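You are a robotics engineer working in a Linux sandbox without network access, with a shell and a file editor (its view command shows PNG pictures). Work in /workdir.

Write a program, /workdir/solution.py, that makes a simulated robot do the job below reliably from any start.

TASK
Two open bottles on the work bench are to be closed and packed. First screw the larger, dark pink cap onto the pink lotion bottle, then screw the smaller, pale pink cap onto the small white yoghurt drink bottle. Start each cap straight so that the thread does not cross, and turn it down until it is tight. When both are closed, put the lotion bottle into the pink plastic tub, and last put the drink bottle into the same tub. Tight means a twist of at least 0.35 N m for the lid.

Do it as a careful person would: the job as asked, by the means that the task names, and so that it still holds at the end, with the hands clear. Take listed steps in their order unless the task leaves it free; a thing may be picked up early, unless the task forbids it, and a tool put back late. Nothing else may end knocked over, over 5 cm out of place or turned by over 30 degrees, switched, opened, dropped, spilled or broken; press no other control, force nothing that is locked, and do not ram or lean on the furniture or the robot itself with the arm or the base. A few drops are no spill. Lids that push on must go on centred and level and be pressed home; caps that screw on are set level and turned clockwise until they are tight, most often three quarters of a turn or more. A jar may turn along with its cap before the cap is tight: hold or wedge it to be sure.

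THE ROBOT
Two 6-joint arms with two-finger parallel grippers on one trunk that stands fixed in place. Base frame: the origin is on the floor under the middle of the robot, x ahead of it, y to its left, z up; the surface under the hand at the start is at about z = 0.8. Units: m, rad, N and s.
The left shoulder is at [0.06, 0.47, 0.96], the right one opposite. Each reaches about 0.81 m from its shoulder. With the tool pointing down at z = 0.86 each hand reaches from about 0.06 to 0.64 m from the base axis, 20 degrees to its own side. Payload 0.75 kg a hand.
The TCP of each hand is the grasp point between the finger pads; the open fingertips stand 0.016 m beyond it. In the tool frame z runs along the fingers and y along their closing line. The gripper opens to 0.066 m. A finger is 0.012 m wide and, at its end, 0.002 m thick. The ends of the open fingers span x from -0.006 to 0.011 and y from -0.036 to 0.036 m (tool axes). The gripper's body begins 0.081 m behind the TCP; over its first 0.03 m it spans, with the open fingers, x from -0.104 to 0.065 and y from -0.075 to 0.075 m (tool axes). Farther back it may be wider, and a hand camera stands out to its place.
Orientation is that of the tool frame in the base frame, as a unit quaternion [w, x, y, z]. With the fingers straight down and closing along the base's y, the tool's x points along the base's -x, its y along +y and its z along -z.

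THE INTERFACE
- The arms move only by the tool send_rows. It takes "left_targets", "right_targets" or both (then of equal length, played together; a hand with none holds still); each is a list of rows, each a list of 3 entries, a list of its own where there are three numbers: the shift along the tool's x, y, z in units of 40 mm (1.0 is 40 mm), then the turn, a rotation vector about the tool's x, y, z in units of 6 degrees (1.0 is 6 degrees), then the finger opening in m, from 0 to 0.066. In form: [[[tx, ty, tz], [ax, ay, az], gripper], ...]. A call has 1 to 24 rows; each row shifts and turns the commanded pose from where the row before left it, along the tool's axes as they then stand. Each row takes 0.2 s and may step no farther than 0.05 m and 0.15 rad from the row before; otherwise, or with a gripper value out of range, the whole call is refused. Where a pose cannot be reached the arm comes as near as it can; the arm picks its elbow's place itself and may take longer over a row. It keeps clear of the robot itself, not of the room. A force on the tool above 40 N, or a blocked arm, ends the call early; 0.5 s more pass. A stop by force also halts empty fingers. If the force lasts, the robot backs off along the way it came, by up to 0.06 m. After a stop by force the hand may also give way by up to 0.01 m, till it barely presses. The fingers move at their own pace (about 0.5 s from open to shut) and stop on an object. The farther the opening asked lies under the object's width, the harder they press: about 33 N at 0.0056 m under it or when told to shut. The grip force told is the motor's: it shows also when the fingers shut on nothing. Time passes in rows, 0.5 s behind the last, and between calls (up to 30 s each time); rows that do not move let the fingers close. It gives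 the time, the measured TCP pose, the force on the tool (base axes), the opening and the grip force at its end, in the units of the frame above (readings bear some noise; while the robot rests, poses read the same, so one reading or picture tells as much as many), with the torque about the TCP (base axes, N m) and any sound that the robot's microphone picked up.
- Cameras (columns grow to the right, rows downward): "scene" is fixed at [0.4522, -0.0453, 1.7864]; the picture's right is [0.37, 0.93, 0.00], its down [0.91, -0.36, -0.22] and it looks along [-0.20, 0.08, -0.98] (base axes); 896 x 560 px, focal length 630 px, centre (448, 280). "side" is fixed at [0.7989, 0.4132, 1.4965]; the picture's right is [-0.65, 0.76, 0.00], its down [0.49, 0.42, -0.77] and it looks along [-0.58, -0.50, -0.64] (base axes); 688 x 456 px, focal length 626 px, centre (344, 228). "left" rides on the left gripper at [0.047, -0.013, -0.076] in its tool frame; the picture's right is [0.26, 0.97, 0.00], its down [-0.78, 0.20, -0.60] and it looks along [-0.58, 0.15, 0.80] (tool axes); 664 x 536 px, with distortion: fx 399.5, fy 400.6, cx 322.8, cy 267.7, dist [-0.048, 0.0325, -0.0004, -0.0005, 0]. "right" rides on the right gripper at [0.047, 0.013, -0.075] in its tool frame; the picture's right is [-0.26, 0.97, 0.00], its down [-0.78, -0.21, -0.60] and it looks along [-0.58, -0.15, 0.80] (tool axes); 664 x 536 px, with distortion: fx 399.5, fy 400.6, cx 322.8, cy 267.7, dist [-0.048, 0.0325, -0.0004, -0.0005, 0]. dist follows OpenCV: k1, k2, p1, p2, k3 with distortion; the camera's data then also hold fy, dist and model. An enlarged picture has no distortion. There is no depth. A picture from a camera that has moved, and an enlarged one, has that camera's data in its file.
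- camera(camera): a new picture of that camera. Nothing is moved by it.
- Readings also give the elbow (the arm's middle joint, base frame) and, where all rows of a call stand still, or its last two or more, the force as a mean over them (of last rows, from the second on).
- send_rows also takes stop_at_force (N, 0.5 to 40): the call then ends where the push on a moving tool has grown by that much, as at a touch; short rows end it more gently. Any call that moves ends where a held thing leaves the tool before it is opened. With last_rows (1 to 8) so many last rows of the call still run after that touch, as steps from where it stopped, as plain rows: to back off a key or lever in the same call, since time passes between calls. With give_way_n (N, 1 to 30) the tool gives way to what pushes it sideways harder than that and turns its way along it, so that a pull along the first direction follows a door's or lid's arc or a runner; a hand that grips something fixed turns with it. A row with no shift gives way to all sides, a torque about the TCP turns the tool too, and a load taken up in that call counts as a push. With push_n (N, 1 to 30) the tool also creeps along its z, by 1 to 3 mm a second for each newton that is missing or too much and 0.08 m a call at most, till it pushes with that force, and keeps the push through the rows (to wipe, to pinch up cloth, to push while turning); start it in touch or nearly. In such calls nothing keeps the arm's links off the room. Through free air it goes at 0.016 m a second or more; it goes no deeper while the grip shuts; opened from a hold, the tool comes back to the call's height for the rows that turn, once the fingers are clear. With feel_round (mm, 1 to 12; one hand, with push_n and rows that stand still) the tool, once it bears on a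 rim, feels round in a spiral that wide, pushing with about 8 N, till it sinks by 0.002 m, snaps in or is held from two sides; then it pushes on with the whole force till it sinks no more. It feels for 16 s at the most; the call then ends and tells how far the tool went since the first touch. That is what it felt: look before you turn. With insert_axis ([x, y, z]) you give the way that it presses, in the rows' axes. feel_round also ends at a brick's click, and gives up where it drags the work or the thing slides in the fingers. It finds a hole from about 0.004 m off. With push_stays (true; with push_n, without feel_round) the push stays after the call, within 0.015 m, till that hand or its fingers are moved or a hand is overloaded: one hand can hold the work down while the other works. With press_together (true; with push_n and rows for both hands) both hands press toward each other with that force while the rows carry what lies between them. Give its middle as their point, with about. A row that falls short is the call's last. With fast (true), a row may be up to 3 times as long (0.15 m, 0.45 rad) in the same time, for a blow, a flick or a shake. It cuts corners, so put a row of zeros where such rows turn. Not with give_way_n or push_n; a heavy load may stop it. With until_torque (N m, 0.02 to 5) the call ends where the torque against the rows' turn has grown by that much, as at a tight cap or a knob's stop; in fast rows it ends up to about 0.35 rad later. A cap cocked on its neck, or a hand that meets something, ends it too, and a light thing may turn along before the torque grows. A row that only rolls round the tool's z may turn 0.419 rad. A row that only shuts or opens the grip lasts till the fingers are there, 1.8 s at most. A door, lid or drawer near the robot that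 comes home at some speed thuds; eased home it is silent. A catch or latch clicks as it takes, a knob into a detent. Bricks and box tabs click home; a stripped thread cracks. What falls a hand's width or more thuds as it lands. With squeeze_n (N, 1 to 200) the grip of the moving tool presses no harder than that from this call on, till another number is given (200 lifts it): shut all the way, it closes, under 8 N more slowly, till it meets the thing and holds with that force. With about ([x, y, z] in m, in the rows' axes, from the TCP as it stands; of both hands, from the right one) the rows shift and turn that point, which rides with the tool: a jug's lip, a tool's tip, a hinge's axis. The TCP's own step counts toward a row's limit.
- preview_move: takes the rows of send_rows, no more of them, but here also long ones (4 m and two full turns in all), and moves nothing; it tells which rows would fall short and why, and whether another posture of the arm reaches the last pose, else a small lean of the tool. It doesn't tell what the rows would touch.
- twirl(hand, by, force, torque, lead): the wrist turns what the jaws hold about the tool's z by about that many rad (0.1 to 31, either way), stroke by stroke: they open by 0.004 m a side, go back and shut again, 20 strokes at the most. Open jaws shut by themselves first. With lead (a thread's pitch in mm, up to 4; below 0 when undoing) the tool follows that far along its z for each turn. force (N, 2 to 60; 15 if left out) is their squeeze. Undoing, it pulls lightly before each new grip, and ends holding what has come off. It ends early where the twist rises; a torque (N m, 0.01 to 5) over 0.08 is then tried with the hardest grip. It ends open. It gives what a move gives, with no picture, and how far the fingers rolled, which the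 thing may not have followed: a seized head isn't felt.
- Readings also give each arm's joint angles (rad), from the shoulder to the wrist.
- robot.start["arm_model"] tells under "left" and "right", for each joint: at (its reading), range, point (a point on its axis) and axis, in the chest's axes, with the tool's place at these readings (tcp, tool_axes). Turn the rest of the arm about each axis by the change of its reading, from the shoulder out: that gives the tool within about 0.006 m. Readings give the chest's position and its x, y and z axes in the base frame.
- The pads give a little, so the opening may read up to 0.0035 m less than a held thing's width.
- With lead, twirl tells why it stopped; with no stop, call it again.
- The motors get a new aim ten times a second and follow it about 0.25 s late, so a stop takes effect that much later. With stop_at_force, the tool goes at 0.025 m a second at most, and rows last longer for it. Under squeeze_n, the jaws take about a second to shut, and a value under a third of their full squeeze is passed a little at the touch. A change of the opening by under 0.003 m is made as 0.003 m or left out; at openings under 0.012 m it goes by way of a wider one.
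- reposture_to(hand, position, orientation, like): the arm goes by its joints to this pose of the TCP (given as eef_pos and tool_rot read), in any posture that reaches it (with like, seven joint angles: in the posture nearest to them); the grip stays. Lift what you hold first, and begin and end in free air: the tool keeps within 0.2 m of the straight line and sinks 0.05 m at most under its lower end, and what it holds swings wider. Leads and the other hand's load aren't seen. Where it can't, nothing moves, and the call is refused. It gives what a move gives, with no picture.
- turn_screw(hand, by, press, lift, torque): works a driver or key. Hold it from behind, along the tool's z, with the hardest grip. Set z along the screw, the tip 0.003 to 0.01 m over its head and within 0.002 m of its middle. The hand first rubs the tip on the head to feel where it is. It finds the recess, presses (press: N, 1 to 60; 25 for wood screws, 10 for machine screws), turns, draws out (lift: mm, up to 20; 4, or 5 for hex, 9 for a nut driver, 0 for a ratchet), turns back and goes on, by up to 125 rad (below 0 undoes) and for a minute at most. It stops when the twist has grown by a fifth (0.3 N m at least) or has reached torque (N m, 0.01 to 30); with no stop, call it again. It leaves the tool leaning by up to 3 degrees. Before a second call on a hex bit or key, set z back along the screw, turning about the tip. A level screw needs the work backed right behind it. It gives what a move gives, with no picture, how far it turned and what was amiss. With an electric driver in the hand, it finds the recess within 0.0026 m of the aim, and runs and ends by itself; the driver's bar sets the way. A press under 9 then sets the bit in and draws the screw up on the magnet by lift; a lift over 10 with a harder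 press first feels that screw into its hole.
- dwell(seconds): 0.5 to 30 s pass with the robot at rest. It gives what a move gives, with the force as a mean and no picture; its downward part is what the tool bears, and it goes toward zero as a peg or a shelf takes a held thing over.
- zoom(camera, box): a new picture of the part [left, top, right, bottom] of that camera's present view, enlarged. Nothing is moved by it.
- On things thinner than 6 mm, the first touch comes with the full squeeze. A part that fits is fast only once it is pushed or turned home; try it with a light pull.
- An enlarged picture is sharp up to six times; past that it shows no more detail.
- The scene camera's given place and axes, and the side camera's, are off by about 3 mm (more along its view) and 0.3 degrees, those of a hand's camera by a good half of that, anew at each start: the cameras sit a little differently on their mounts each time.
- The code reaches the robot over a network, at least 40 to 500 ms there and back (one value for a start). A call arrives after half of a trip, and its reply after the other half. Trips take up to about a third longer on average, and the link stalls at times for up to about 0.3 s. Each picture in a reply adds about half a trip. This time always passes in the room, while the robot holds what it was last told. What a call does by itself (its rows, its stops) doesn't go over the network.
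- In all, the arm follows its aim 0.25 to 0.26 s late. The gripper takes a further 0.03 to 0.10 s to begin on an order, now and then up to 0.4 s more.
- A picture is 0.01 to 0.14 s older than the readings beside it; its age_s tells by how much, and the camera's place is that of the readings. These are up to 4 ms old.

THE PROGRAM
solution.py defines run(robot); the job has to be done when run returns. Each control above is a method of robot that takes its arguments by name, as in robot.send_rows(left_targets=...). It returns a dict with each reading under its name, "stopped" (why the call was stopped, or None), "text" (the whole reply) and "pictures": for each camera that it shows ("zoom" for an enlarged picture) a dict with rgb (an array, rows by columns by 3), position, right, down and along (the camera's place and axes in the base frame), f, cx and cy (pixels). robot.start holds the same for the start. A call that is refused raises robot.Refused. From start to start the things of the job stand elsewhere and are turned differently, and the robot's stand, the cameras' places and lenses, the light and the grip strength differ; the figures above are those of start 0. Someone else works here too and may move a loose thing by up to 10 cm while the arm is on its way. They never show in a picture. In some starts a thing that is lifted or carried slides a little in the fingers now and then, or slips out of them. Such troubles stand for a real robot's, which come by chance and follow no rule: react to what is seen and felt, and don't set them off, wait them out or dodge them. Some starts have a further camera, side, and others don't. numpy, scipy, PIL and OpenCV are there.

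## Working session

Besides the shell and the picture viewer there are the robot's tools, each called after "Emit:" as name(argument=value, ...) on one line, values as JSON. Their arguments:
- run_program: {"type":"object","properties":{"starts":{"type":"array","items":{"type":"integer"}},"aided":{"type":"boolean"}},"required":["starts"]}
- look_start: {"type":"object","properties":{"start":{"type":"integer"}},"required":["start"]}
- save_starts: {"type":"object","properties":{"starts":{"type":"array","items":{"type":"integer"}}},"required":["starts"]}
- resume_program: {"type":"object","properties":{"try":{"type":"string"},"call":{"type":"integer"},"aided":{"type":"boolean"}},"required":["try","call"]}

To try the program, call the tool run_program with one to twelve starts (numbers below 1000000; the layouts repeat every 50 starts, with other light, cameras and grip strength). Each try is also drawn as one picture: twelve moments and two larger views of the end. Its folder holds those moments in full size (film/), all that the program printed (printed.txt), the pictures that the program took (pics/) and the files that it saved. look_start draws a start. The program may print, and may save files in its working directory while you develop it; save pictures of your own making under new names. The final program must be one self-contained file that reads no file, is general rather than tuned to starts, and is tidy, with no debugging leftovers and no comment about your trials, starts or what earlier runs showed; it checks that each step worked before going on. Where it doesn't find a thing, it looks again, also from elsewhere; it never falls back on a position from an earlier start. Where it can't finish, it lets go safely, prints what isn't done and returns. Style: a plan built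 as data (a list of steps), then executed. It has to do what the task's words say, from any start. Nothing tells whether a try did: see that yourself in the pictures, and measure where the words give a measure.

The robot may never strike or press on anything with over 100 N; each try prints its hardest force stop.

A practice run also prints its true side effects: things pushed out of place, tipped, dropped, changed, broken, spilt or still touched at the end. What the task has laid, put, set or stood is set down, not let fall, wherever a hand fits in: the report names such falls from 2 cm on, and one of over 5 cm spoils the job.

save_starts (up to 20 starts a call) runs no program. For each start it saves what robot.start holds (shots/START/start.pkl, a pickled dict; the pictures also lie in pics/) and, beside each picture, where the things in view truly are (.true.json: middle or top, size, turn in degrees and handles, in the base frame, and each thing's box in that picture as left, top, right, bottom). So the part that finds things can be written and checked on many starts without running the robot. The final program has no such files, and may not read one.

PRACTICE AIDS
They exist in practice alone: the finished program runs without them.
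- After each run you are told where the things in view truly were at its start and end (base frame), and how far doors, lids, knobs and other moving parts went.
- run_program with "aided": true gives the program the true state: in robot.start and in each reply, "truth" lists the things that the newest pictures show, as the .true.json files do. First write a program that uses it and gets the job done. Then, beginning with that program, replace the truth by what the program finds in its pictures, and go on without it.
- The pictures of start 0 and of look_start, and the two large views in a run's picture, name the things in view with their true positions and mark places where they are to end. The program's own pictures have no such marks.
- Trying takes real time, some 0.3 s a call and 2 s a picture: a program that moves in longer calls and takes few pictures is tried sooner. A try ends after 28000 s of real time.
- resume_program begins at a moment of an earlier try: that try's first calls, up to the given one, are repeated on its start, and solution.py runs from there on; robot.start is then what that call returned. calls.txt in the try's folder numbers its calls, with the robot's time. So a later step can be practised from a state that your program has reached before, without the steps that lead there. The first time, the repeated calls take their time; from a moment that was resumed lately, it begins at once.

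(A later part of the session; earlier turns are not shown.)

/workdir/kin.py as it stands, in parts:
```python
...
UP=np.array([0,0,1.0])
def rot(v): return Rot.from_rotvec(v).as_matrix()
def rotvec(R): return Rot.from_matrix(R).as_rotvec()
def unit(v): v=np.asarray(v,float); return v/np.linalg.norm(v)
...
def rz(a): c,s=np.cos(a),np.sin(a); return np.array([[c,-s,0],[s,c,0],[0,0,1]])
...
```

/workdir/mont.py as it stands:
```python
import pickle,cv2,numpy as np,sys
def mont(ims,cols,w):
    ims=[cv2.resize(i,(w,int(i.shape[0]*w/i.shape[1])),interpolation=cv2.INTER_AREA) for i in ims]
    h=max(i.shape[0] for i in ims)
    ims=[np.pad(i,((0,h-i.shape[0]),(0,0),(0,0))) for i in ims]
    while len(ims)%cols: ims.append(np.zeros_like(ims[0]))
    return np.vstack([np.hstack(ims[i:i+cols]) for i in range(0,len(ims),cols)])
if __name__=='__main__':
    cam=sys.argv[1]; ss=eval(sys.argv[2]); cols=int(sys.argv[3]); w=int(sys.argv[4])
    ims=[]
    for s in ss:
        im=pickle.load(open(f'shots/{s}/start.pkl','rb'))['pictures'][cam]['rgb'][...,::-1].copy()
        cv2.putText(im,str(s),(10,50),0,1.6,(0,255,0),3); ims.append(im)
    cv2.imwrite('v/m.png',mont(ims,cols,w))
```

View /workdir/v/m1.png

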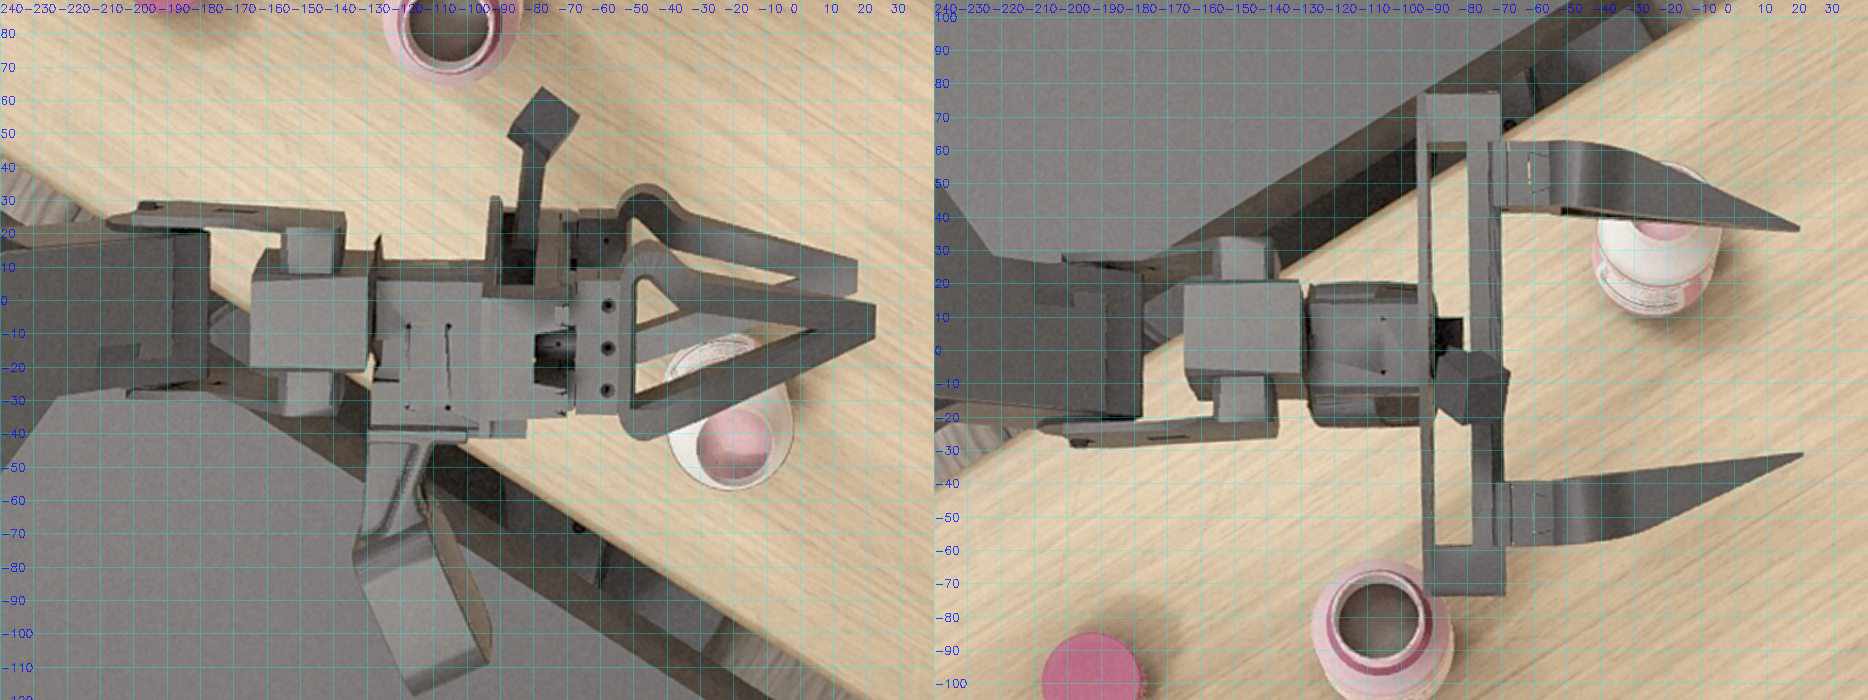

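View /workdir/v/m.png

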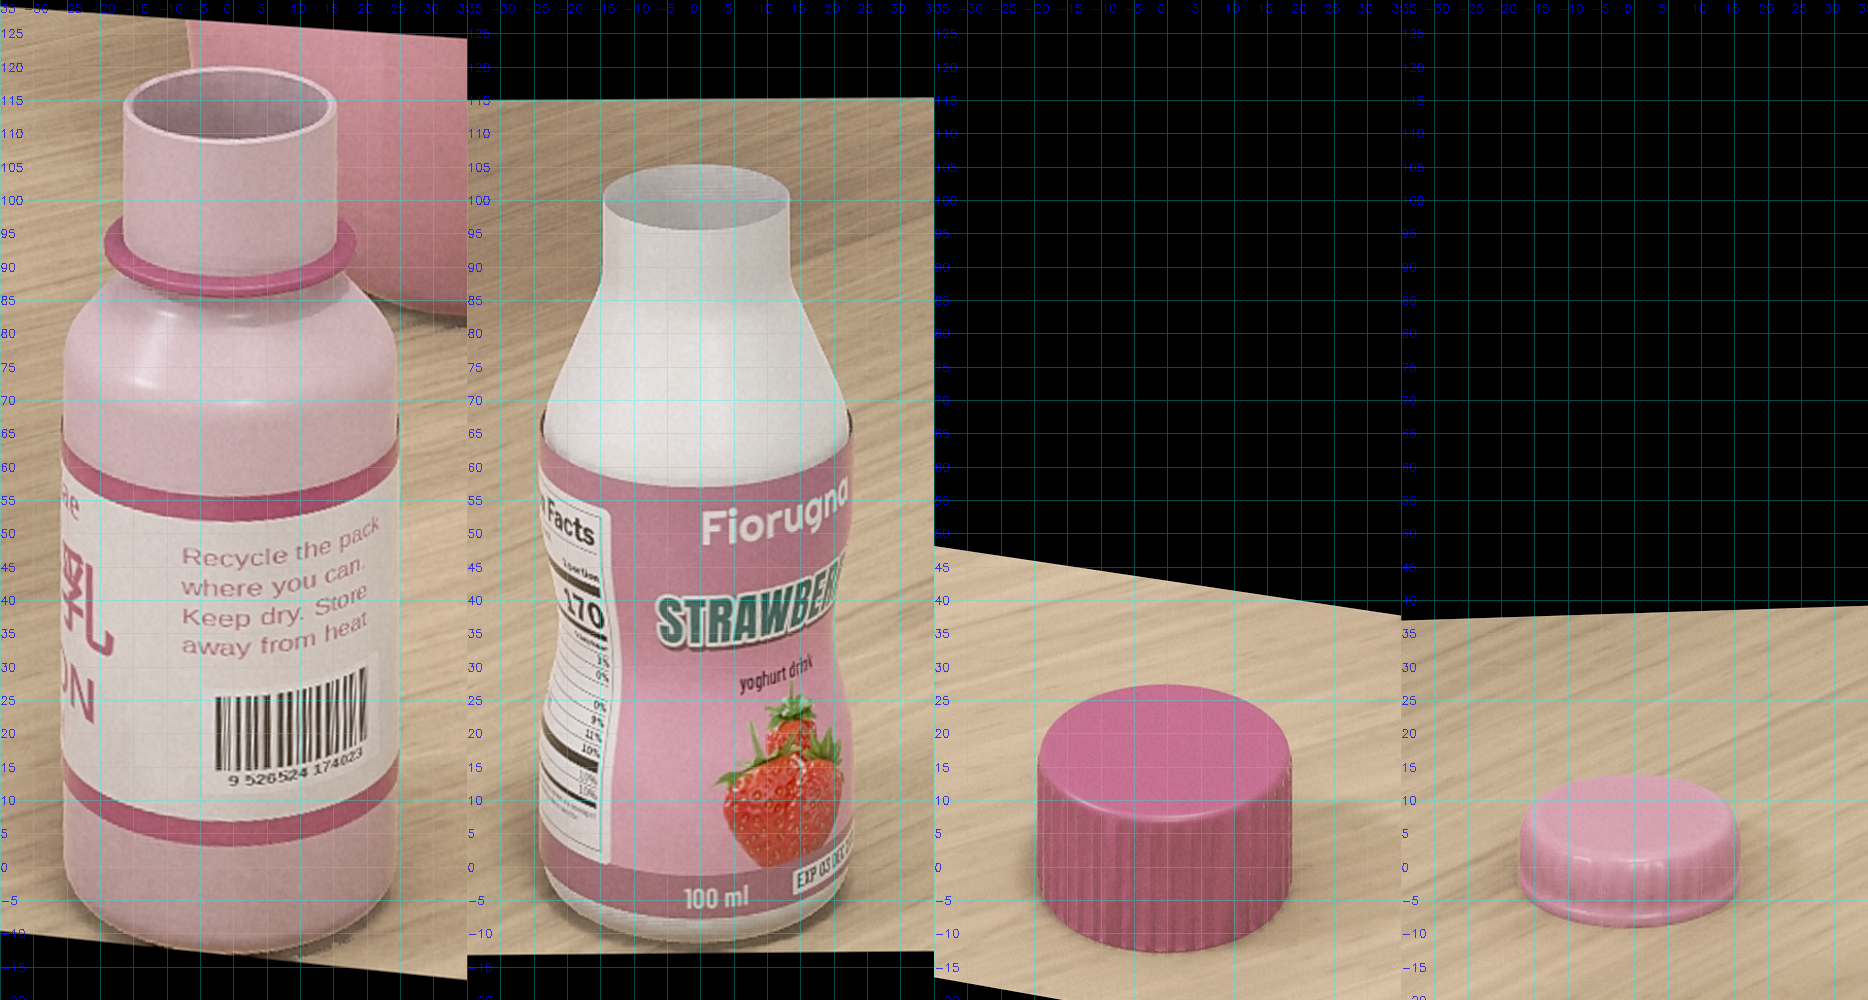

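```bash
cd /workdir; python3 - <<'E'
import pickle,numpy as np
from kin import *
np.set_printoptions(precision=3,suppress=True,linewidth=200)
for s in range(50):
    st=pickle.load(open(f'shots/{s}/start.pkl','rb'))
    out=''
    for h in ('left','right'):
        q=st[h+'_tool_rot']; R=Rot.from_quat([q[1],q[2],q[3],q[0]]).as_matrix(); p=np.array(st[h+'_eef_pos']); c=st['pictures'][h]
        out+=f" {R.T@(c['position']-p)} {R.T@c['along']}"
    sc=st['pictures']['scene']
    print(s,out,c['f'],c['rgb'].shape[:2],c.get('model'),np.array(c.get('dist',[0]))[:2],'| scene',sc['f'],sc['rgb'].shape[:2],sc.get('model'), st['pictures']['side'].get('model'))
E
python3 mont.py left "range(0,30)" 6 330
```

```text
0  [ 0.048 -0.013 -0.075] [-0.578  0.154  0.801] [ 0.047  0.013 -0.076] [-0.578 -0.154  0.802] 399.5 (536, 664) radial [-0.048  0.033] | scene 630.3 (560, 896) None None
1  [ 0.047 -0.012 -0.075] [-0.575  0.155  0.803] [ 0.048  0.012 -0.076] [-0.576 -0.153  0.803] 399.5 (536, 664) radial [-0.048  0.033] | scene 769.3 (560, 896) None None
2  [ 0.047 -0.013 -0.076] [-0.576  0.153  0.803] [ 0.047  0.013 -0.076] [-0.578 -0.153  0.802] 399.5 (536, 664) radial [-0.048  0.033] | scene 769.3 (560, 896) None None
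3  [ 0.047 -0.012 -0.075] [-0.578  0.152  0.802] [ 0.048  0.013 -0.076] [-0.577 -0.154  0.802] 399.5 (536, 664) radial [-0.048  0.033] | scene 769.3 (560, 896) None None
4  [ 0.047 -0.012 -0.076] [-0.577  0.154  0.802] [ 0.048  0.012 -0.076] [-0.577 -0.151  0.802] 399.5 (536, 664) radial [-0.048  0.033] | scene 769.3 (560, 896) None None
5  [ 0.047 -0.012 -0.075] [-0.576  0.154  0.803] [ 0.047  0.012 -0.076] [-0.577 -0.152  0.802] 399.5 (536, 664) radial [-0.048  0.033] | scene 581.1 (560, 896) None None
6  [ 0.047 -0.013 -0.075] [-0.579  0.154  0.8  ] [ 0.047  0.013 -0.076] [-0.578 -0.151  0.802] 399.5 (536, 664) radial [-0.048  0.033] | scene 769.3 (560, 896) None None
7  [ 0.048 -0.012 -0.075] [-0.578  0.154  0.801] [ 0.047  0.012 -0.076] [-0.577 -0.152  0.802] 399.5 (536, 664) radial [-0.048  0.033] | scene 769.3 (560, 896) None None
8  [ 0.047 -0.012 -0.075] [-0.578  0.153  0.801] [ 0.048  0.012 -0.076] [-0.578 -0.153  0.802] 399.5 (536, 664) radial [-0.048  0.033] | scene 581.3 (560, 896) None None
9  [ 0.047 -0.012 -0.075] [-0.577  0.154  0.802] [ 0.047  0.012 -0.076] [-0.578 -0.153  0.802] 399.5 (536, 664) radial [-0.048  0.033] | scene 769.3 (560, 896) None None
10  [ 0.047 -0.013 -0.076] [-0.577  0.154  0.802] [ 0.046  0.013 -0.076] [-0.577 -0.152  0.803] 399.5 (536, 664) radial [-0.048  0.033] | scene 620.8 (560, 896) None None
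11  [ 0.047 -0.013 -0.076] [-0.577  0.153  0.802] [ 0.046  0.013 -0.076] [-0.578 -0.155  0.801] 399.5 (536, 664) radial [-0.048  0.033] | scene 769.3 (560, 896) None None
12  [ 0.047 -0.012 -0.075] [-0.576  0.153  0.803] [ 0.047  0.013 -0.076] [-0.576 -0.152  0.803] 399.5 (536, 664) radial [-0.048  0.033] | scene 764.0 (560, 896) None None
13  [ 0.047 -0.012 -0.076] [-0.578  0.154  0.801] [ 0.047  0.013 -0.076] [-0.578 -0.153  0.801] 399.5 (536, 664) radial [-0.048  0.033] | scene 686.5 (560, 896) None None
14  [ 0.047 -0.012 -0.075] [-0.577  0.152  0.802] [ 0.047  0.012 -0.076] [-0.578 -0.151  0.802] 399.5 (536, 664) radial [-0.048  0.033] | scene 769.3 (560, 896) None None
15  [ 0.047 -0.013 -0.076] [-0.577  0.154  0.802] [ 0.047  0.013 -0.076] [-0.578 -0.152  0.802] 399.5 (536, 664) radial [-0.048  0.033] | scene 389.1 (560, 896) None None
16  [ 0.047 -0.013 -0.076] [-0.577  0.152  0.803] [ 0.047  0.013 -0.076] [-0.576 -0.152  0.803] 399.5 (536, 664) radial [-0.048  0.033] | scene 769.3 (560, 896) None None
17  [ 0.047 -0.013 -0.075] [-0.575  0.154  0.803] [ 0.047  0.013 -0.076] [-0.577 -0.153  0.802] 399.5 (536, 664) radial [-0.048  0.033] | scene 769.3 (560, 896) None None
18  [ 0.047 -0.013 -0.075] [-0.577  0.154  0.802] [ 0.046  0.012 -0.076] [-0.577 -0.152  0.803] 399.5 (536, 664) radial [-0.048  0.033] | scene 662.9 (560, 896) None None
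19  [ 0.048 -0.013 -0.075] [-0.577  0.151  0.802] [ 0.046  0.012 -0.076] [-0.577 -0.155  0.802] 399.5 (536, 664) radial [-0.048  0.033] | scene 631.1 (560, 896) None None
20  [ 0.047 -0.013 -0.075] [-0.576  0.151  0.803] [ 0.047  0.013 -0.076] [-0.577 -0.157  0.802] 399.5 (536, 664) radial [-0.048  0.033] | scene 769.3 (560, 896) None None
21  [ 0.047 -0.013 -0.075] [-0.577  0.153  0.802] [ 0.047  0.013 -0.076] [-0.576 -0.153  0.803] 399.5 (536, 664) radial [-0.048  0.033] | scene 769.3 (560, 896) None None
22  [ 0.047 -0.013 -0.076] [-0.576  0.152  0.803] [ 0.047  0.012 -0.076] [-0.577 -0.154  0.802] 399.5 (536, 664) radial [-0.048  0.033] | scene 544.3 (560, 896) None None
23  [ 0.047 -0.012 -0.075] [-0.577  0.155  0.802] [ 0.048  0.012 -0.076] [-0.577 -0.151  0.803] 399.5 (536, 664) radial [-0.048  0.033] | scene 762.3 (560, 896) None None
24  [ 0.047 -0.013 -0.076] [-0.576  0.151  0.803] [ 0.047  0.013 -0.076] [-0.577 -0.153  0.802] 399.5 (536, 664) radial [-0.048  0.033] | scene 769.3 (560, 896) None None
25  [ 0.048 -0.012 -0.075] [-0.578  0.153  0.801] [ 0.047  0.012 -0.076] [-0.577 -0.155  0.802] 399.5 (536, 664) radial [-0.048  0.033] | scene 769.3 (560, 896) None None
26  [ 0.047 -0.012 -0.075] [-0.577  0.152  0.803] [ 0.048  0.012 -0.076] [-0.578 -0.154  0.801] 399.5 (536, 664) radial [-0.048  0.033] | scene 596.6 (560, 896) None None
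27  [ 0.047 -0.012 -0.075] [-0.574  0.154  0.804] [ 0.048  0.012 -0.076] [-0.575 -0.153  0.804] 399.5 (536, 664) radial [-0.048  0.033] | scene 769.3 (560, 896) None None
28  [ 0.047 -0.013 -0.075] [-0.578  0.151  0.802] [ 0.047  0.013 -0.076] [-0.579 -0.154  0.801] 399.5 (536, 664) radial [-0.048  0.033] | scene 690.9 (560, 896) None None
29  [ 0.047 -0.012 -0.075] [-0.577  0.152  0.803] [ 0.047  0.012 -0.076] [-0.577 -0.154  0.802] 399.5 (536, 664) radial [-0.048  0.033] | scene 769.3 (560, 896) None None
30  [ 0.048 -0.013 -0.075] [-0.578  0.154  0.801] [ 0.047  0.012 -0.076] [-0.579 -0.153  0.801] 399.5 (536, 664) radial [-0.048  0.033] | scene 596.2 (560, 896) None None
31  [ 0.047 -0.012 -0.076] [-0.578  0.153  0.802] [ 0.047  0.012 -0.076] [-0.577 -0.153  0.802] 399.5 (536, 664) radial [-0.048  0.033] | scene 769.3 (560, 896) None None
32  [ 0.047 -0.012 -0.075] [-0.575  0.153  0.803] [ 0.048  0.013 -0.076] [-0.576 -0.153  0.803] 399.5 (536, 664) radial [-0.048  0.033] | scene 769.3 (560, 896) None None
33  [ 0.048 -0.013 -0.075] [-0.577  0.154  0.802] [ 0.046  0.012 -0.076] [-0.577 -0.152  0.803] 399.5 (536, 664) radial [-0.048  0.033] | scene 769.3 (560, 896) None None
34  [ 0.047 -0.013 -0.075] [-0.578  0.152  0.802] [ 0.047  0.013 -0.076] [-0.577 -0.155  0.802] 399.5 (536, 664) radial [-0.048  0.033] | scene 769.3 (560, 896) None None
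35  [ 0.048 -0.012 -0.076] [-0.576  0.154  0.803] [ 0.047  0.012 -0.076] [-0.577 -0.153  0.802] 399.5 (536, 664) radial [-0.048  0.033] | scene 769.3 (560, 896) None None
36  [ 0.047 -0.012 -0.075] [-0.576  0.151  0.803] [ 0.047  0.012 -0.076] [-0.577 -0.156  0.802] 399.5 (536, 664) radial [-0.048  0.033] | scene 570.3 (560, 896) None None
37  [ 0.047 -0.013 -0.076] [-0.576  0.155  0.802] [ 0.048  0.013 -0.076] [-0.578 -0.151  0.802] 399.5 (536, 664) radial [-0.048  0.033] | scene 769.3 (560, 896) None None
38  [ 0.047 -0.012 -0.076] [-0.577  0.155  0.802] [ 0.047  0.012 -0.076] [-0.578 -0.153  0.801] 399.5 (536, 664) radial [-0.048  0.033] | scene 769.3 (560, 896) None None
39  [ 0.048 -0.013 -0.075] [-0.579  0.153  0.801] [ 0.047  0.012 -0.076] [-0.579 -0.153  0.801] 399.5 (536, 664) radial [-0.048  0.033] | scene 769.3 (560, 896) None None
40  [ 0.047 -0.012 -0.075] [-0.578  0.153  0.801] [ 0.048  0.012 -0.076] [-0.579 -0.153  0.801] 399.5 (536, 664) radial [-0.048  0.033] | scene 583.3 (560, 896) None None
41  [ 0.047 -0.013 -0.076] [-0.577  0.153  0.802] [ 0.047  0.013 -0.076] [-0.578 -0.154  0.801] 399.5 (536, 664) radial [-0.048  0.033] | scene 682.3 (560, 896) None None
42  [ 0.047 -0.013 -0.076] [-0.576  0.154  0.803] [ 0.046  0.012 -0.076] [-0.577 -0.152  0.802] 399.5 (536, 664) radial [-0.048  0.033] | scene 769.3 (560, 896) None None
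43  [ 0.047 -0.012 -0.075] [-0.576  0.153  0.803] [ 0.047  0.012 -0.076] [-0.576 -0.154  0.803] 399.5 (536, 664) radial [-0.048  0.033] | scene 769.3 (560, 896) None None
44  [ 0.047 -0.013 -0.075] [-0.576  0.154  0.803] [ 0.046  0.013 -0.076] [-0.577 -0.15   0.803] 399.5 (536, 664) radial [-0.048  0.033] | scene 769.3 (560, 896) None None
45  [ 0.047 -0.013 -0.075] [-0.576  0.154  0.802] [ 0.048  0.013 -0.076] [-0.576 -0.153  0.803] 399.5 (536, 664) radial [-0.048  0.033] | scene 769.3 (560, 896) None None
46  [ 0.047 -0.013 -0.075] [-0.578  0.154  0.802] [ 0.046  0.013 -0.076] [-0.578 -0.152  0.802] 399.5 (536, 664) radial [-0.048  0.033] | scene 769.3 (560, 896) None None
47  [ 0.047 -0.013 -0.075] [-0.576  0.152  0.803] [ 0.047  0.013 -0.076] [-0.575 -0.155  0.803] 399.5 (536, 664) radial [-0.048  0.033] | scene 413.8 (560, 896) None None
48  [ 0.047 -0.012 -0.075] [-0.576  0.151  0.804] [ 0.048  0.013 -0.076] [-0.577 -0.154  0.802] 399.5 (536, 664) radial [-0.048  0.033] | scene 769.3 (560, 896) None None
49  [ 0.047 -0.012 -0.076] [-0.577  0.152  0.802] [ 0.048  0.013 -0.076] [-0.576 -0.154  0.803] 399.5 (536, 664) radial [-0.048  0.033] | scene 769.3 (560, 896) None None
```

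View /workdir/v/m.png

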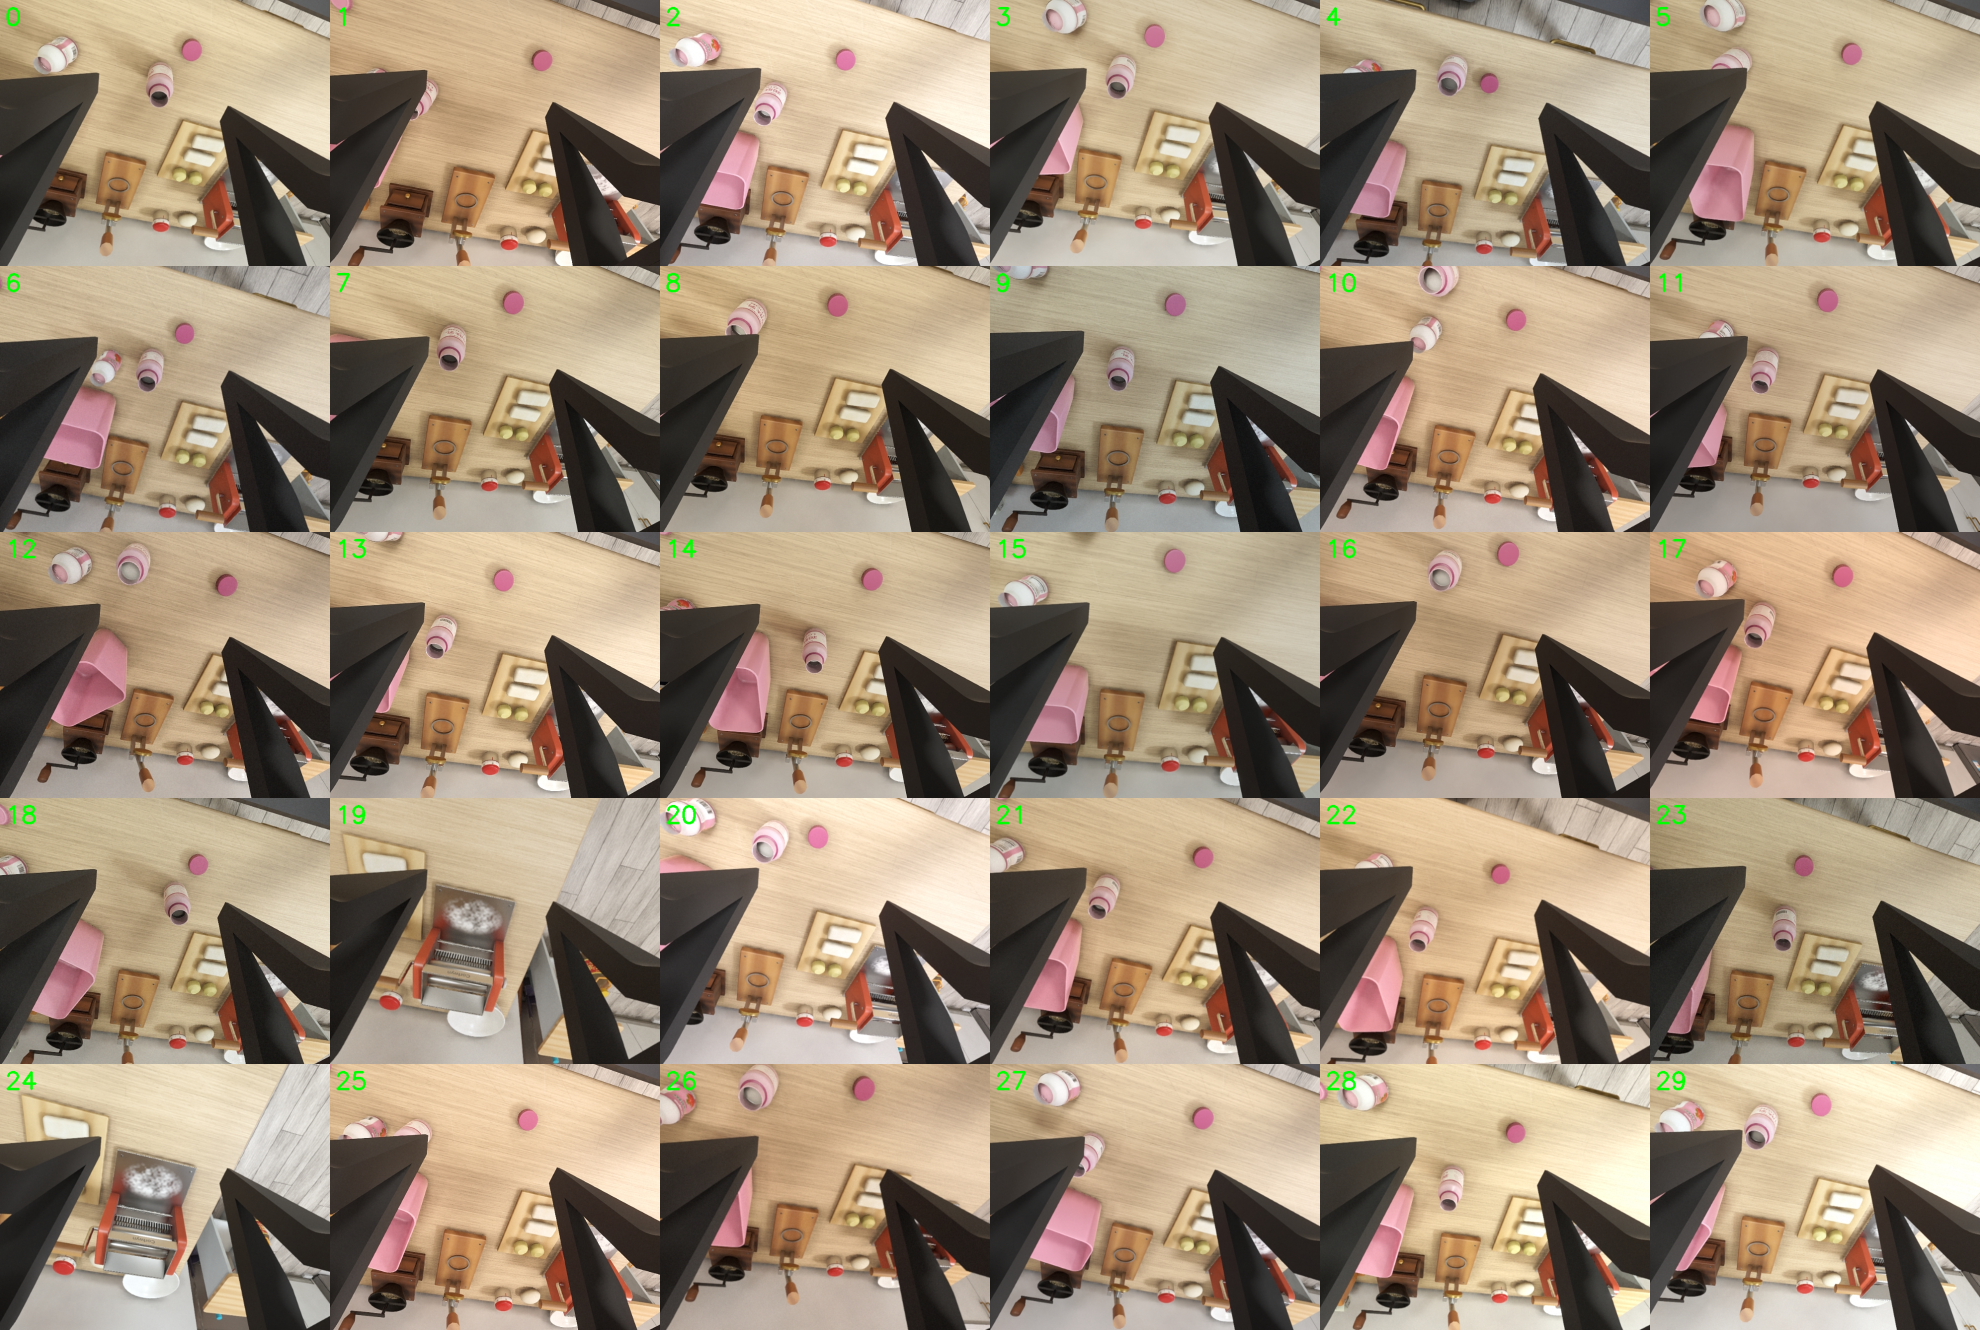

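```bash
cd /workdir; cat > vis.py <<'E'
import numpy as np, cv2
from kin import *
BENCH=0.8
def units(v): return v/np.linalg.norm(v,axis=-1,keepdims=True)
def sample(img,uv):
    "bilinear samples of an image at pixel places (..., 2)"
    flat=uv.reshape(-1,2).astype(np.float32); n=len(flat); pad=(-n)%256
    flat=np.pad(flat,((0,pad),(0,0))).reshape(-1,256,2)
    out=cv2.remap(img,flat,None,cv2.INTER_LINEAR,borderMode=cv2.BORDER_REPLICATE)
    return out.reshape((-1,)+img.shape[2:])[:n].reshape(uv.shape[:-1]+img.shape[2:])
FIGURE,PINK,SHADE,BRIGHT=range(4)
class View:
    def __init__(s,pic,half=0.5):
        s.p=np.array(pic['position'],float)
        s.R=Rot.from_matrix(np.array([pic['right'],pic['down'],pic['along']]).T).as_matrix()
        s.f=np.array([pic['f'],pic.get('fy',pic['f'])]); s.c=np.array([pic['cx'],pic['cy']])-half
        s.dist=np.array(pic.get('dist',np.zeros(5)),float)
        s.rgb=pic['rgb']; s.size=np.array(s.rgb.shape[1::-1])
        im=cv2.GaussianBlur(s.rgb.astype(np.float32),(0,0),0.7)
        small=cv2.blur(im,(5,5))[::4,::4].reshape(-1,3)+1
        rg,bg=small[:,0]/small[:,1],small[:,2]/small[:,1]
        woody=(rg>1.0)&(rg<1.4)&(bg>0.6)&(bg<0.9)&(small[:,1]>80)
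        s.wood=np.median(small[woody],0) if woody.sum()>30 else np.array([200.,170,130])
        r,g,b=np.moveaxis(im/s.wood.astype(np.float32),-1,0)
        s.chan=np.stack([(b-g)*3,(r+b-2*g)*1.3,(r+g+b)/3,(r+g+b)/3],-1)
        s.dark=((np.maximum(r,b*0.8)<0.42)&(r<1.25*g)).astype(np.float32)
        s.mask=np.zeros(s.rgb.shape[:2],np.float32)
    def project(s,P):
        c=(P-s.p)@s.R; z=np.maximum(c[...,2:],1e-3); xy=np.clip(c[...,:2]/z,-1.6,1.6)
        if s.dist.any():
            k1,k2,p1,p2,k3=s.dist; x,y=xy[...,0],xy[...,1]; r2=x*x+y*y; k=1+r2*(k1+r2*(k2+r2*k3))
            xy=np.stack([x*k+2*p1*x*y+p2*(r2+2*x*x),y*k+p1*(r2+2*y*y)+2*p2*x*y],-1)
        elif True: xy=c[...,:2]/z
        return xy*s.f+s.c
    def inside(s,uv,m=2): return ((uv>m)&(uv<s.size-1-m)).all(-1)
def arc(r,z,rad,a0,a1,n=8):
    return [(r+rad*np.cos(a),z+rad*np.sin(a)) for a in np.radians(np.linspace(a0,a1,n))]
class Lathe:
    "Round shape in mm: outline from foot to top, and rings (r, z, channel, sign) at which the colour changes."
    def __init__(s,outline,rings,smooth=0.0):
        o=np.array(outline,float)/1000; s.height=o[:,1].max(); s.radius=o[:,0].max(); s.outline=o
        L=np.r_[0,np.cumsum(np.linalg.norm(np.diff(o,axis=0),axis=1))]; t=np.linspace(0,L[-1],int(L[-1]/0.0003))
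        s.prof=np.stack([np.interp(t,L,o[:,0]),np.interp(t,L,o[:,1])],1)
        d=np.gradient(cv2.GaussianBlur(s.prof,(1,0),0,sigmaY=1.5,borderType=cv2.BORDER_REPLICATE) if False else s.prof,axis=0)
        s.nrm=units(np.stack([d[:,1],-d[:,0]],1))
        s.rings=[(r/1000,z/1000,c,k) for r,z,c,k in rings]
    def solid(s,P,grow=0.0):
        z=P[...,2]
        return (z>-grow)&(z<s.height+grow)&(np.hypot(P[...,0],P[...,1])<np.interp(z,s.outline[:,1],s.outline[:,0])+grow)
    def edges(s,C):
        "points, plane normals, channel and sign of the edges seen from C (own frame)"
        rho,az=np.hypot(C[0],C[1]),np.arctan2(C[1],C[0])
        (r,z),(nr,nz)=s.prof.T,s.nrm.T
        g0=nr*r+nz*(z-C[2]); g1=nr*rho
        i=np.flatnonzero(np.abs(g0)<0.999*np.abs(g1)); ph=np.arccos(g0[i]/g1[i])
        i=np.r_[i,i].astype(float); ph=np.r_[ph,-ph]
        round_=np.linspace(-np.pi,np.pi,120,endpoint=False)
        G=g0[:,None]-g1[:,None]*np.cos(round_)
        a,b=np.nonzero(G[:-1]*G[1:]<0)
        i=np.r_[i,a+G[a,b]/(G[a,b]-G[a+1,b])]; ph=np.r_[ph,round_[b]]+az
        r,z,nr,nz=(np.interp(i,np.arange(len(r)),v) for v in (r,z,nr,nz))
        X=[np.stack([r*np.cos(ph),r*np.sin(ph),z],1)]; N=[np.stack([nr*np.cos(ph),nr*np.sin(ph),nz],1)]
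        K=[np.tile([FIGURE,-1,0],(len(i),1))]
        for j,(r,z,c,k) in enumerate(s.rings):
            e=np.stack([np.cos(round_),np.sin(round_),0*round_],1); x=r*e+[0,0,z]
            n=np.cross(x-C,np.cross(UP,e)); n*=np.sign(n[:,2:])
            near=e@unit([C[0],C[1],0])*rho>r+0.1*rho*0
            if c==FIGURE:
                n*=np.sign((n*e).sum(1))[:,None]; sel=~near if (z>s.height/2)==(C[2]>z) else near
            else: sel=e@unit([C[0],C[1],0])*rho>r+0.15*(rho-r) if rho>r else near
            X.append(x[sel]); N.append(n[sel]); K.append(np.tile([c,k,j+1],(sel.sum(),1)))
        X,N,K=np.vstack(X),units(np.vstack(N)),np.vstack(K)
        ray=units(C-X); t=np.geomspace(0.0015,0.13,26)
        P=X[:,None]+ray[:,None]*t[:,None]
        keep=~s.solid(P,-0.0004).any(1)
        back=X[:,None]-ray[:,None]*t[:,None]+0.0007*N[:,None]
        own=s.solid(back).any(1)&(K[:,0]==FIGURE)
        K[own,0]=SHADE; K[own,1]=0
        keep&=~(own&(K[:,2]==0))
        return X[keep],N[keep],K[keep]
LOTION=Lathe(arc(21,4,4,-90,0)+[(25,17.9),(25.25,18),(25.25,68),(25,68.1),(25,77),(24.7,80),(23.8,83),(22.2,85.8),(20,88.3),(17.5,91),(16.2,93.5),(18.6,93.9),(18.9,95),(18.6,96.2),(16,96.4),(16,116)],
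  [(16,116,FIGURE,-1),(14.7,116,BRIGHT,-1),(25.25,68,PINK,-1),(25.25,64.5,PINK,1),(25.25,21.5,PINK,-1),(25.25,18,PINK,1),(16,96.3,PINK,-1),(18.8,94.2,PINK,1)])
DRINK=Lathe(arc(19,4,4,-90,0)+[(23.3,5),(23.3,22),(22.8,27),(21.6,33),(20.7,38),(20.6,42),(21.4,48),(22.7,55),(23.3,60),(23.3,68.5),(22.8,69),(22.2,72),(20.3,77),(15.2,88),(14.2,90.5),(14,92),(14,103)],
  [(14,103,FIGURE,-1),(14,103,BRIGHT,-1),(23.3,68.7,PINK,-1),(23.3,5,PINK,1)])
BIGCAP=Lathe([(19,0),(19,18.5)]+arc(17.8,18.8,1.2,0,90),[(19,0,FIGURE,-1),(18.7,19.6,BRIGHT,1)])
SMALLCAP=Lathe([(16.8,0),(16.8,1),(16.4,1.5)]+arc(14.2,7.8,2.2,0,90),[(16.8,0,FIGURE,-1),(15.8,9.3,BRIGHT,1)])
class Tub:
    height=0.152; top=np.array([0.0925,0.0575]); foot=np.array([0.0775,0.0425]); corner=0.021; wall=0.003; radius=0.1
    def half(s,z): return s.foot+(s.top-s.foot)*(np.asarray(z)[...,None]/s.height)
    def outside(s,P):
        d=np.abs(P[...,:2])-s.half(P[...,2])+s.corner
        return np.linalg.norm(np.maximum(d,0),axis=-1)+np.minimum(d.max(-1),0)-s.corner
    def solid(s,P,grow=0.0):
        d=s.outside(P); return (P[...,2]>0)&(P[...,2]<s.height+grow)&(d<grow)
    def loop(s,z,inset=0.0):
        h=s.half(z)-s.corner; X,N=[],[]
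        for k,sg in enumerate(np.array([(1,1),(-1,1),(-1,-1),(1,-1)])):
            a=(k+np.linspace(0,1,9))*np.pi/2; e=np.stack([np.cos(a),np.sin(a)],1)
            pts=h*sg+e*(s.corner-inset); nxt=h*sg*([-1,1] if k%2==0 else [1,-1])+e[-1]*(s.corner-inset)
            m=36 if k%2==0 else 20
            X+=[pts,np.linspace(pts[-1],nxt,m)[1:-1]]; N+=[e,np.tile(e[-1],(m-2,1))]
        X,N=np.vstack(X),np.vstack(N)
        return np.c_[X,np.full(len(X),z)],np.c_[N,np.zeros(len(N))]
    def edges(s,C):
        top,e=s.loop(s.height); foot,_=s.loop(0.002); up=top-foot
        face=units(np.cross(np.cross(UP,e),up)); face*=np.sign((face*e).sum(1))[:,None]
        front=((C-top)*face).sum(1)>0
        def plane(x,out):
            n=units(np.cross(x-C,np.cross(UP,e))); return n*np.sign((n*out).sum(1))[:,None]
        nt=plane(top,e+0.0*UP); nf=plane(foot,face-UP)
        X,N,K=[top[~front],foot[front]],[nt[~front],nf[front]],[np.tile([FIGURE,-1,0],((~front).sum(),1)),np.tile([FIGURE,-1,1],(front.sum(),1))]
        inner,_=s.loop(s.height,s.wall)
        X.append(inner[front]); N.append(plane(inner,e)[front]); K.append(np.tile([BRIGHT,1,2],(front.sum(),1)))
        for i in np.flatnonzero(front!=np.roll(front,1)):
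            x=foot[i]+np.linspace(0.1,0.9,24)[:,None]*up[i]; n=unit(np.cross(top[i]-C,up[i])); n*=np.sign(n@e[i])
            X.append(x); N.append(np.tile(n,(24,1))); K.append(np.tile([FIGURE,-1,3],(24,1)))
        return np.vstack(X),np.vstack(N),np.vstack(K)
TUB=Tub()
class Thing:
    def __init__(s,shape,p,R=None,name=''): s.shape=shape; s.p=np.array(p,float); s.R=np.eye(3) if R is None else R; s.name=name
    def hides(s,X,C):
        mid=s.p+s.R[:,2]*s.shape.height/2; d=C-X; L=np.linalg.norm(d,axis=1,keepdims=True); d=d/L
        size=np.hypot(s.shape.radius,s.shape.height/2)+0.002
        t=np.clip(((mid-X)*d).sum(1)[:,None]+np.linspace(-size,size,40),0.002,L)
        return s.shape.solid((X[:,None]+d[:,None]*t[...,None]-s.p)@s.R,0.001).any(1)
def outline(view,thing,others=(),gap=3.0):
    X,N,K=thing.shape.edges((view.p-thing.p)@thing.R)
    X,N=X@thing.R.T+thing.p,N@thing.R.T
    uv=view.project(X)
    _,i=np.unique(np.c_[np.floor(uv/gap),K[:,2]],axis=0,return_index=True)
    X,N,K,uv=X[i],N[i],K[i],uv[i]; total=len(X)
    keep=view.inside(uv)
    for o in others:
        if o is not thing: keep&=~o.hides(X,view.p)
    X,N,K,uv=X[keep],N[keep],K[keep],uv[keep]
    T=np.cross(N,units(X-view.p)); t=units(view.project(X+1e-4*T)-uv); n=t[:,::-1]*[1,-1]
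    scale=((view.project(X+1e-4*N)-uv)*n).sum(1)/1e-4
    return dict(X=X,N=N,K=K,uv=uv,n=n*np.sign(scale)[:,None],scale=np.abs(scale),total=total)
def measure(view,o,reach):
    "distance along each normal to the likeliest edge, and its strength"
    k=np.arange(-np.ceil(2.5*reach)-2,np.ceil(2.5*reach)+2.1,0.5); uv,n,K=o['uv'],o['n'],o['K']
    line=uv[:,None]+n[:,None]*k[:,None]; t=(n[:,::-1]*[1,-1])[:,None]
    v=sum(sample(view.chan,line+j*t) for j in (-1.5,0,1.5))/3
    v=np.take_along_axis(v,K[:,0,None,None],2)[...,0]
    g=v[:,4:]-v[:,:-4]; k=k[2:-2]
    g=np.where(K[:,1:2]==0,np.abs(g),g*K[:,1:2])
    bad=np.maximum(sample(view.dark,line),sample(view.mask,line))+~view.inside(line,0)
    bad=cv2.dilate(bad.astype(np.float32),np.ones((1,11),np.uint8))[:,2:-2]>0.3
    peak=(g[:,1:-1]>=g[:,:-2])&(g[:,1:-1]>g[:,2:])&~bad[:,1:-1]
    score=peak*np.clip(g[:,1:-1],0,None)*np.exp(-0.5*(k[1:-1]/reach)**2)
    i=score.argmax(1)+1; r=np.arange(len(i)); a,b,c=g[r,i-1],g[r,i],g[r,i+1]
    d=k[i]+0.25*(a-c)/np.minimum(a-2*b+c,-1e-6)
    found=score.max(1)>0
    return np.where(found,d,0),np.where(found,b,0),~bad[:,len(k)//2]
def shift(view,os_,reach,step=2):
    "the shift in the picture at which the outlines meet the most edges"
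    ch=cv2.GaussianBlur(view.chan,(0,0),0.8*step)
    gx,gy=(cv2.Sobel(ch,cv2.CV_32F,*d)*step/3 for d in ((1,0),(0,1)))
    ok=1-cv2.dilate(np.maximum(view.dark,view.mask),np.ones((7,7),np.uint8))
    uv,n,K=(np.vstack([o[k] for o in os_]) for k in ('uv','n','K'))
    m=int(reach//step); d=np.arange(-m,m+1)*step; S=np.zeros((len(d),len(d)),np.float32); pad=m*step+1
    gx,gy=(np.pad(g*ok[...,None],((pad,pad),(pad,pad),(0,0))) for g in (gx,gy))
    for (u,v),(a,b),(c,k,_) in zip(np.round(uv).astype(int)+pad,n,K):
        w=np.s_[v-m*step:v+m*step+1:step,u-m*step:u+m*step+1:step,c]
        g=a*gx[w]+b*gy[w]
        S+=np.clip(g*k if k else np.abs(g),-0.05,0.2)
    j,i=np.unravel_index(S.argmax(),S.shape)
    return np.array([d[i],d[j]]),S.max()/len(uv)
def fit(pairs,free,reaches=(6,4,3,2,1.5,1,1),others=(),prior=None):
    "Move the free views and things (each with 6 prior sigmas and a pivot offset) till their outlines lie on the edges."
    bodies=list(free); at={id(b):6*i for i,b in enumerate(bodies)}; n=6*len(bodies)
    piv={id(b):(np.zeros(3) if len(free[b])<2 else free[b][1]) for b in bodies}
    P0={id(b):((prior or {}).get(b) or (b.p.copy(),b.R.copy())) for b in bodies}
    for reach in reaches:
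        H=np.zeros((n,n)); g=np.zeros(n); rows=[]
        for view,thing in pairs:
            o=outline(view,thing,others)
            if len(o['X'])<3: rows.append(None); continue
            d,s,seen=measure(view,o,reach); J=np.zeros((len(d),n))
            for b,sg in ((thing,1),(view,-1)):
                if id(b) in at:
                    c=b.p+b.R@piv[id(b)]
                    J[:,at[id(b)]:at[id(b)]+6]=sg*o['scale'][:,None]*np.c_[o['N'],np.cross(o['X']-c,o['N'])]
            o.update(d=d,s=s,seen=seen,J=J); rows.append(o)
        W=np.zeros(n); e=np.zeros(n)
        for b in bodies:
            i=at[id(b)]; W[i:i+6]=1/np.array(free[b][0])**2; p,R=P0[id(b)]
            e[i:i+6]=np.r_[p+R@piv[id(b)]-b.p-b.R@piv[id(b)],rotvec(R@b.R.T)]
        got=[o for o in rows if o]
        if not got: return rows,None
        J,d,s=(np.concatenate([o[k] for o in got]) for k in ('J','d','s'))
        x=np.zeros(n); sig=0.6*reach+0.3
        for _ in range(5):
            w=np.clip(s/0.15,0,1)**2/(1+((d-J@x)/(0.6*reach))**2)**2/sig**2
            H=J.T@(J*w[:,None])+np.diag(W); x=np.linalg.solve(H,J.T@(w*d)+W*e)
        for b in bodies:
            i=at[id(b)]; c=b.p+b.R@piv[id(b)]; Q=rot(x[i+3:i+6]); b.p=c+x[i:i+3]+Q@(b.p-c); b.R=Q@b.R
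    return rows,np.linalg.inv(H)
def aim(view,d,uv):
    "turn the view so that what it shows at uv moves by d"
    a,b=(unit(np.r_[(p-view.c)/view.f,1]) for p in (uv,uv+d))
    view.R=view.R@rot(np.cross(b,a))
def draw(view,rows,k=2,box=None):
    im=cv2.resize(view.rgb[...,::-1],None,fx=k,fy=k,interpolation=cv2.INTER_CUBIC)
    for o in rows:
        if not o: continue
        for i,uv in enumerate(o['uv']):
            good='d' not in o or (o['s'][i]>0.05 and abs(o['d'][i])<1.2)
            col=(0,255,0) if good else ((0,0,255) if o['seen'][i] else (255,128,0))
            cv2.circle(im,tuple((((uv+0.5)*k-0.5)*8).round().astype(int)),6,col,-1,cv2.LINE_AA,3)
    if box is not None:
        pts=np.vstack([o['uv'] for o in rows if o])*k; c=(pts.min(0)+pts.max(0))/2; h=max(np.ptp(pts,axis=0).max()/2+10*k,30*k)
        im=cv2.getRectSubPix(im,(int(2*h),int(2*h)),(float(c[0]),float(c[1]))); im=cv2.resize(im,(box,box),interpolation=cv2.INTER_AREA)
    return im
E
cat > truthlib.py <<'E'
from vis import *
import pickle,json,glob
def things_from(truth):
    out={}
    for t in truth:
        if 'centre' not in t or 'size' not in t:
            if t['name']=='pink strainer tub' and 'top' in t and 'tub' not in out: out['tub']=Thing(TUB,[*t['top'][:2],0.8],rz(np.radians(t['yaw'])),'tub')
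            continue
        n={'lotion bottle':'lotion','yoghurt drink':'drink','pink strainer tub':'tub'}.get(t['name'])
        if t['name']=='lid': n='bigcap' if max(t['size'])>0.036 else 'smallcap'
        if n:
            sh=dict(lotion=LOTION,drink=DRINK,tub=TUB,bigcap=BIGCAP,smallcap=SMALLCAP)[n]
            out[n]=Thing(sh,[*t['centre'][:2],t['foot_top_z'][0]],rz(np.radians(t['yaw'])),n)
    return out
def start(s):
    st=pickle.load(open(f'shots/{s}/start.pkl','rb')); tr=[]
    for f in glob.glob(f'shots/{s}/pics/*.true.json'): tr+=json.load(open(f))['things']
    return st,things_from(tr)
def rpose(r,h):
    q=r[h+'_tool_rot']; return np.array(r[h+'_eef_pos']), Rot.from_quat([q[1],q[2],q[3],q[0]]).as_matrix()
E
cat > t1.py <<'E'
from truthlib import *
from mont import mont
import time
np.set_printoptions(precision=1,suppress=True,linewidth=200)
ims=[]
for s in range(16):
    st,th=start(s); line=''
    for h in ('left','right'):
        t0=time.time()
        v=View(st['pictures'][h]); p0,R0=v.p.copy(),v.R.copy(); T=list(th.values())
        os_=[outline(v,t,T) for t in T]
        d,sc=shift(v,os_,60); aim(v,d,np.vstack([o['uv'] for o in os_]).mean(0))
        rows,cov=fit([(v,t) for t in T],{v:([.02]*3+[.1]*3,)},(8,8,6,4,3,2,1.5,1,1),T)
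        p,R=rpose(st,h); Q=v.R@R0.T; tcp=v.p+Q@(p-p0)
        line+=f'{h} dTCP {(tcp-p)*1000} rot {np.degrees(rotvec(Q))} sd {np.sqrt(np.diag(cov))[:3]*1000} {time.time()-t0:.1f}s | '
        if s<3: ims.append(draw(v,rows))
    print(s,line)
cv2.imwrite('v/m.png',mont(ims[:4],2,1000))
E
python3 t1.py
```

```text
0 left dTCP [-3.  -8.7 -1.4] rot [-1.7 -2.1  2.9] sd [0.8 0.9 0.4] 0.4s | right dTCP [-2.4  8.9  0.7] rot [ 0.3 -2.2  2.3] sd [0.4 0.6 0.4] 0.3s | 
1 left dTCP [-4.1  4.4  4.5] rot [-1.6  3.   1.1] sd [1.4 0.8 0.5] 0.3s | right dTCP [-2.  -0.8  2.5] rot [ 2.   1.9 -1.8] sd [0.6 1.2 0.5] 0.3s | 
2 left dTCP [-0.  -1.1 -0.3] rot [-2.4  1.8 -0.6] sd [0.4 0.7 0.4] 0.3s | right dTCP [ 0.1 -2.9  3.7] rot [ 0.8  2.  -1.2] sd [0.6 1.7 0.7] 0.3s | 
3 left dTCP [2.4 1.2 0.8] rot [-0.  -1.2  0.7] sd [0.5 0.8 0.4] 0.3s | right dTCP [ 3.7  3.4 -1.7] rot [-2.7 -3.  -1. ] sd [0.4 0.6 0.3] 0.3s | 
4 left dTCP [-1.8  3.2 -0.5] rot [-1.   2.4 -2.1] sd [0.4 0.6 0.6] 0.3s | right dTCP [1.5 0.5 0.6] rot [-2.4 -1.8  1.2] sd [0.4 0.9 0.4] 0.3s | 
5 left dTCP [ 0.6 -0.1  1.3] rot [-1.2  1.3  1. ] sd [0.4 0.8 0.4] 0.3s | right dTCP [-1.  -0.1  2.2] rot [ 0.6  1.5 -0.3] sd [0.4 0.7 0.4] 0.3s | /workdir/vis.py:168: RuntimeWarning: invalid value encountered in scalar divide
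  return np.array([d[i],d[j]]),S.max()/len(uv)
/workdir/t1.py:12: RuntimeWarning: Mean of empty slice.
  d,sc=shift(v,os_,60); aim(v,d,np.vstack([o['uv'] for o in os_]).mean(0))
numpy/_core/_methods.py:136: RuntimeWarning: invalid value encountered in divide
  ret = um.true_divide(
numpy/linalg/_linalg.py:2431: RuntimeWarning: invalid value encountered in det
  r = _umath_linalg.det(a, signature=signature)
Traceback (most recent call last):
  File "/workdir/t1.py", line 13, in <module>
    rows,cov=fit([(v,t) for t in T],{v:([.02]*3+[.1]*3,)},(8,8,6,4,3,2,1.5,1,1),T)
             ~~~^^^^^^^^^^^^^^^^^^^^^^^^^^^^^^^^^^^^^^^^^^^^^^^^^^^^^^^^^^^^^^^^^^
  File "/workdir/vis.py", line 188, in fit
    e[i:i+6]=np.r_[p+R@piv[id(b)]-b.p-b.R@piv[id(b)],rotvec(R@b.R.T)]
                                                     ~~~~~~^^^^^^^^^
  File "/workdir/kin.py", line 6, in rotvec
    def rotvec(R): return Rot.from_matrix(R).as_rotvec()
                          ~~~~~~~~~~~~~~~^^^
  File "scipy/spatial/transform/_rotation.pyx", line 1159, in scipy.spatial.transform._rotation.Rotation.from_matrix
numpy.linalg.LinAlgError: SVD did not converge
```

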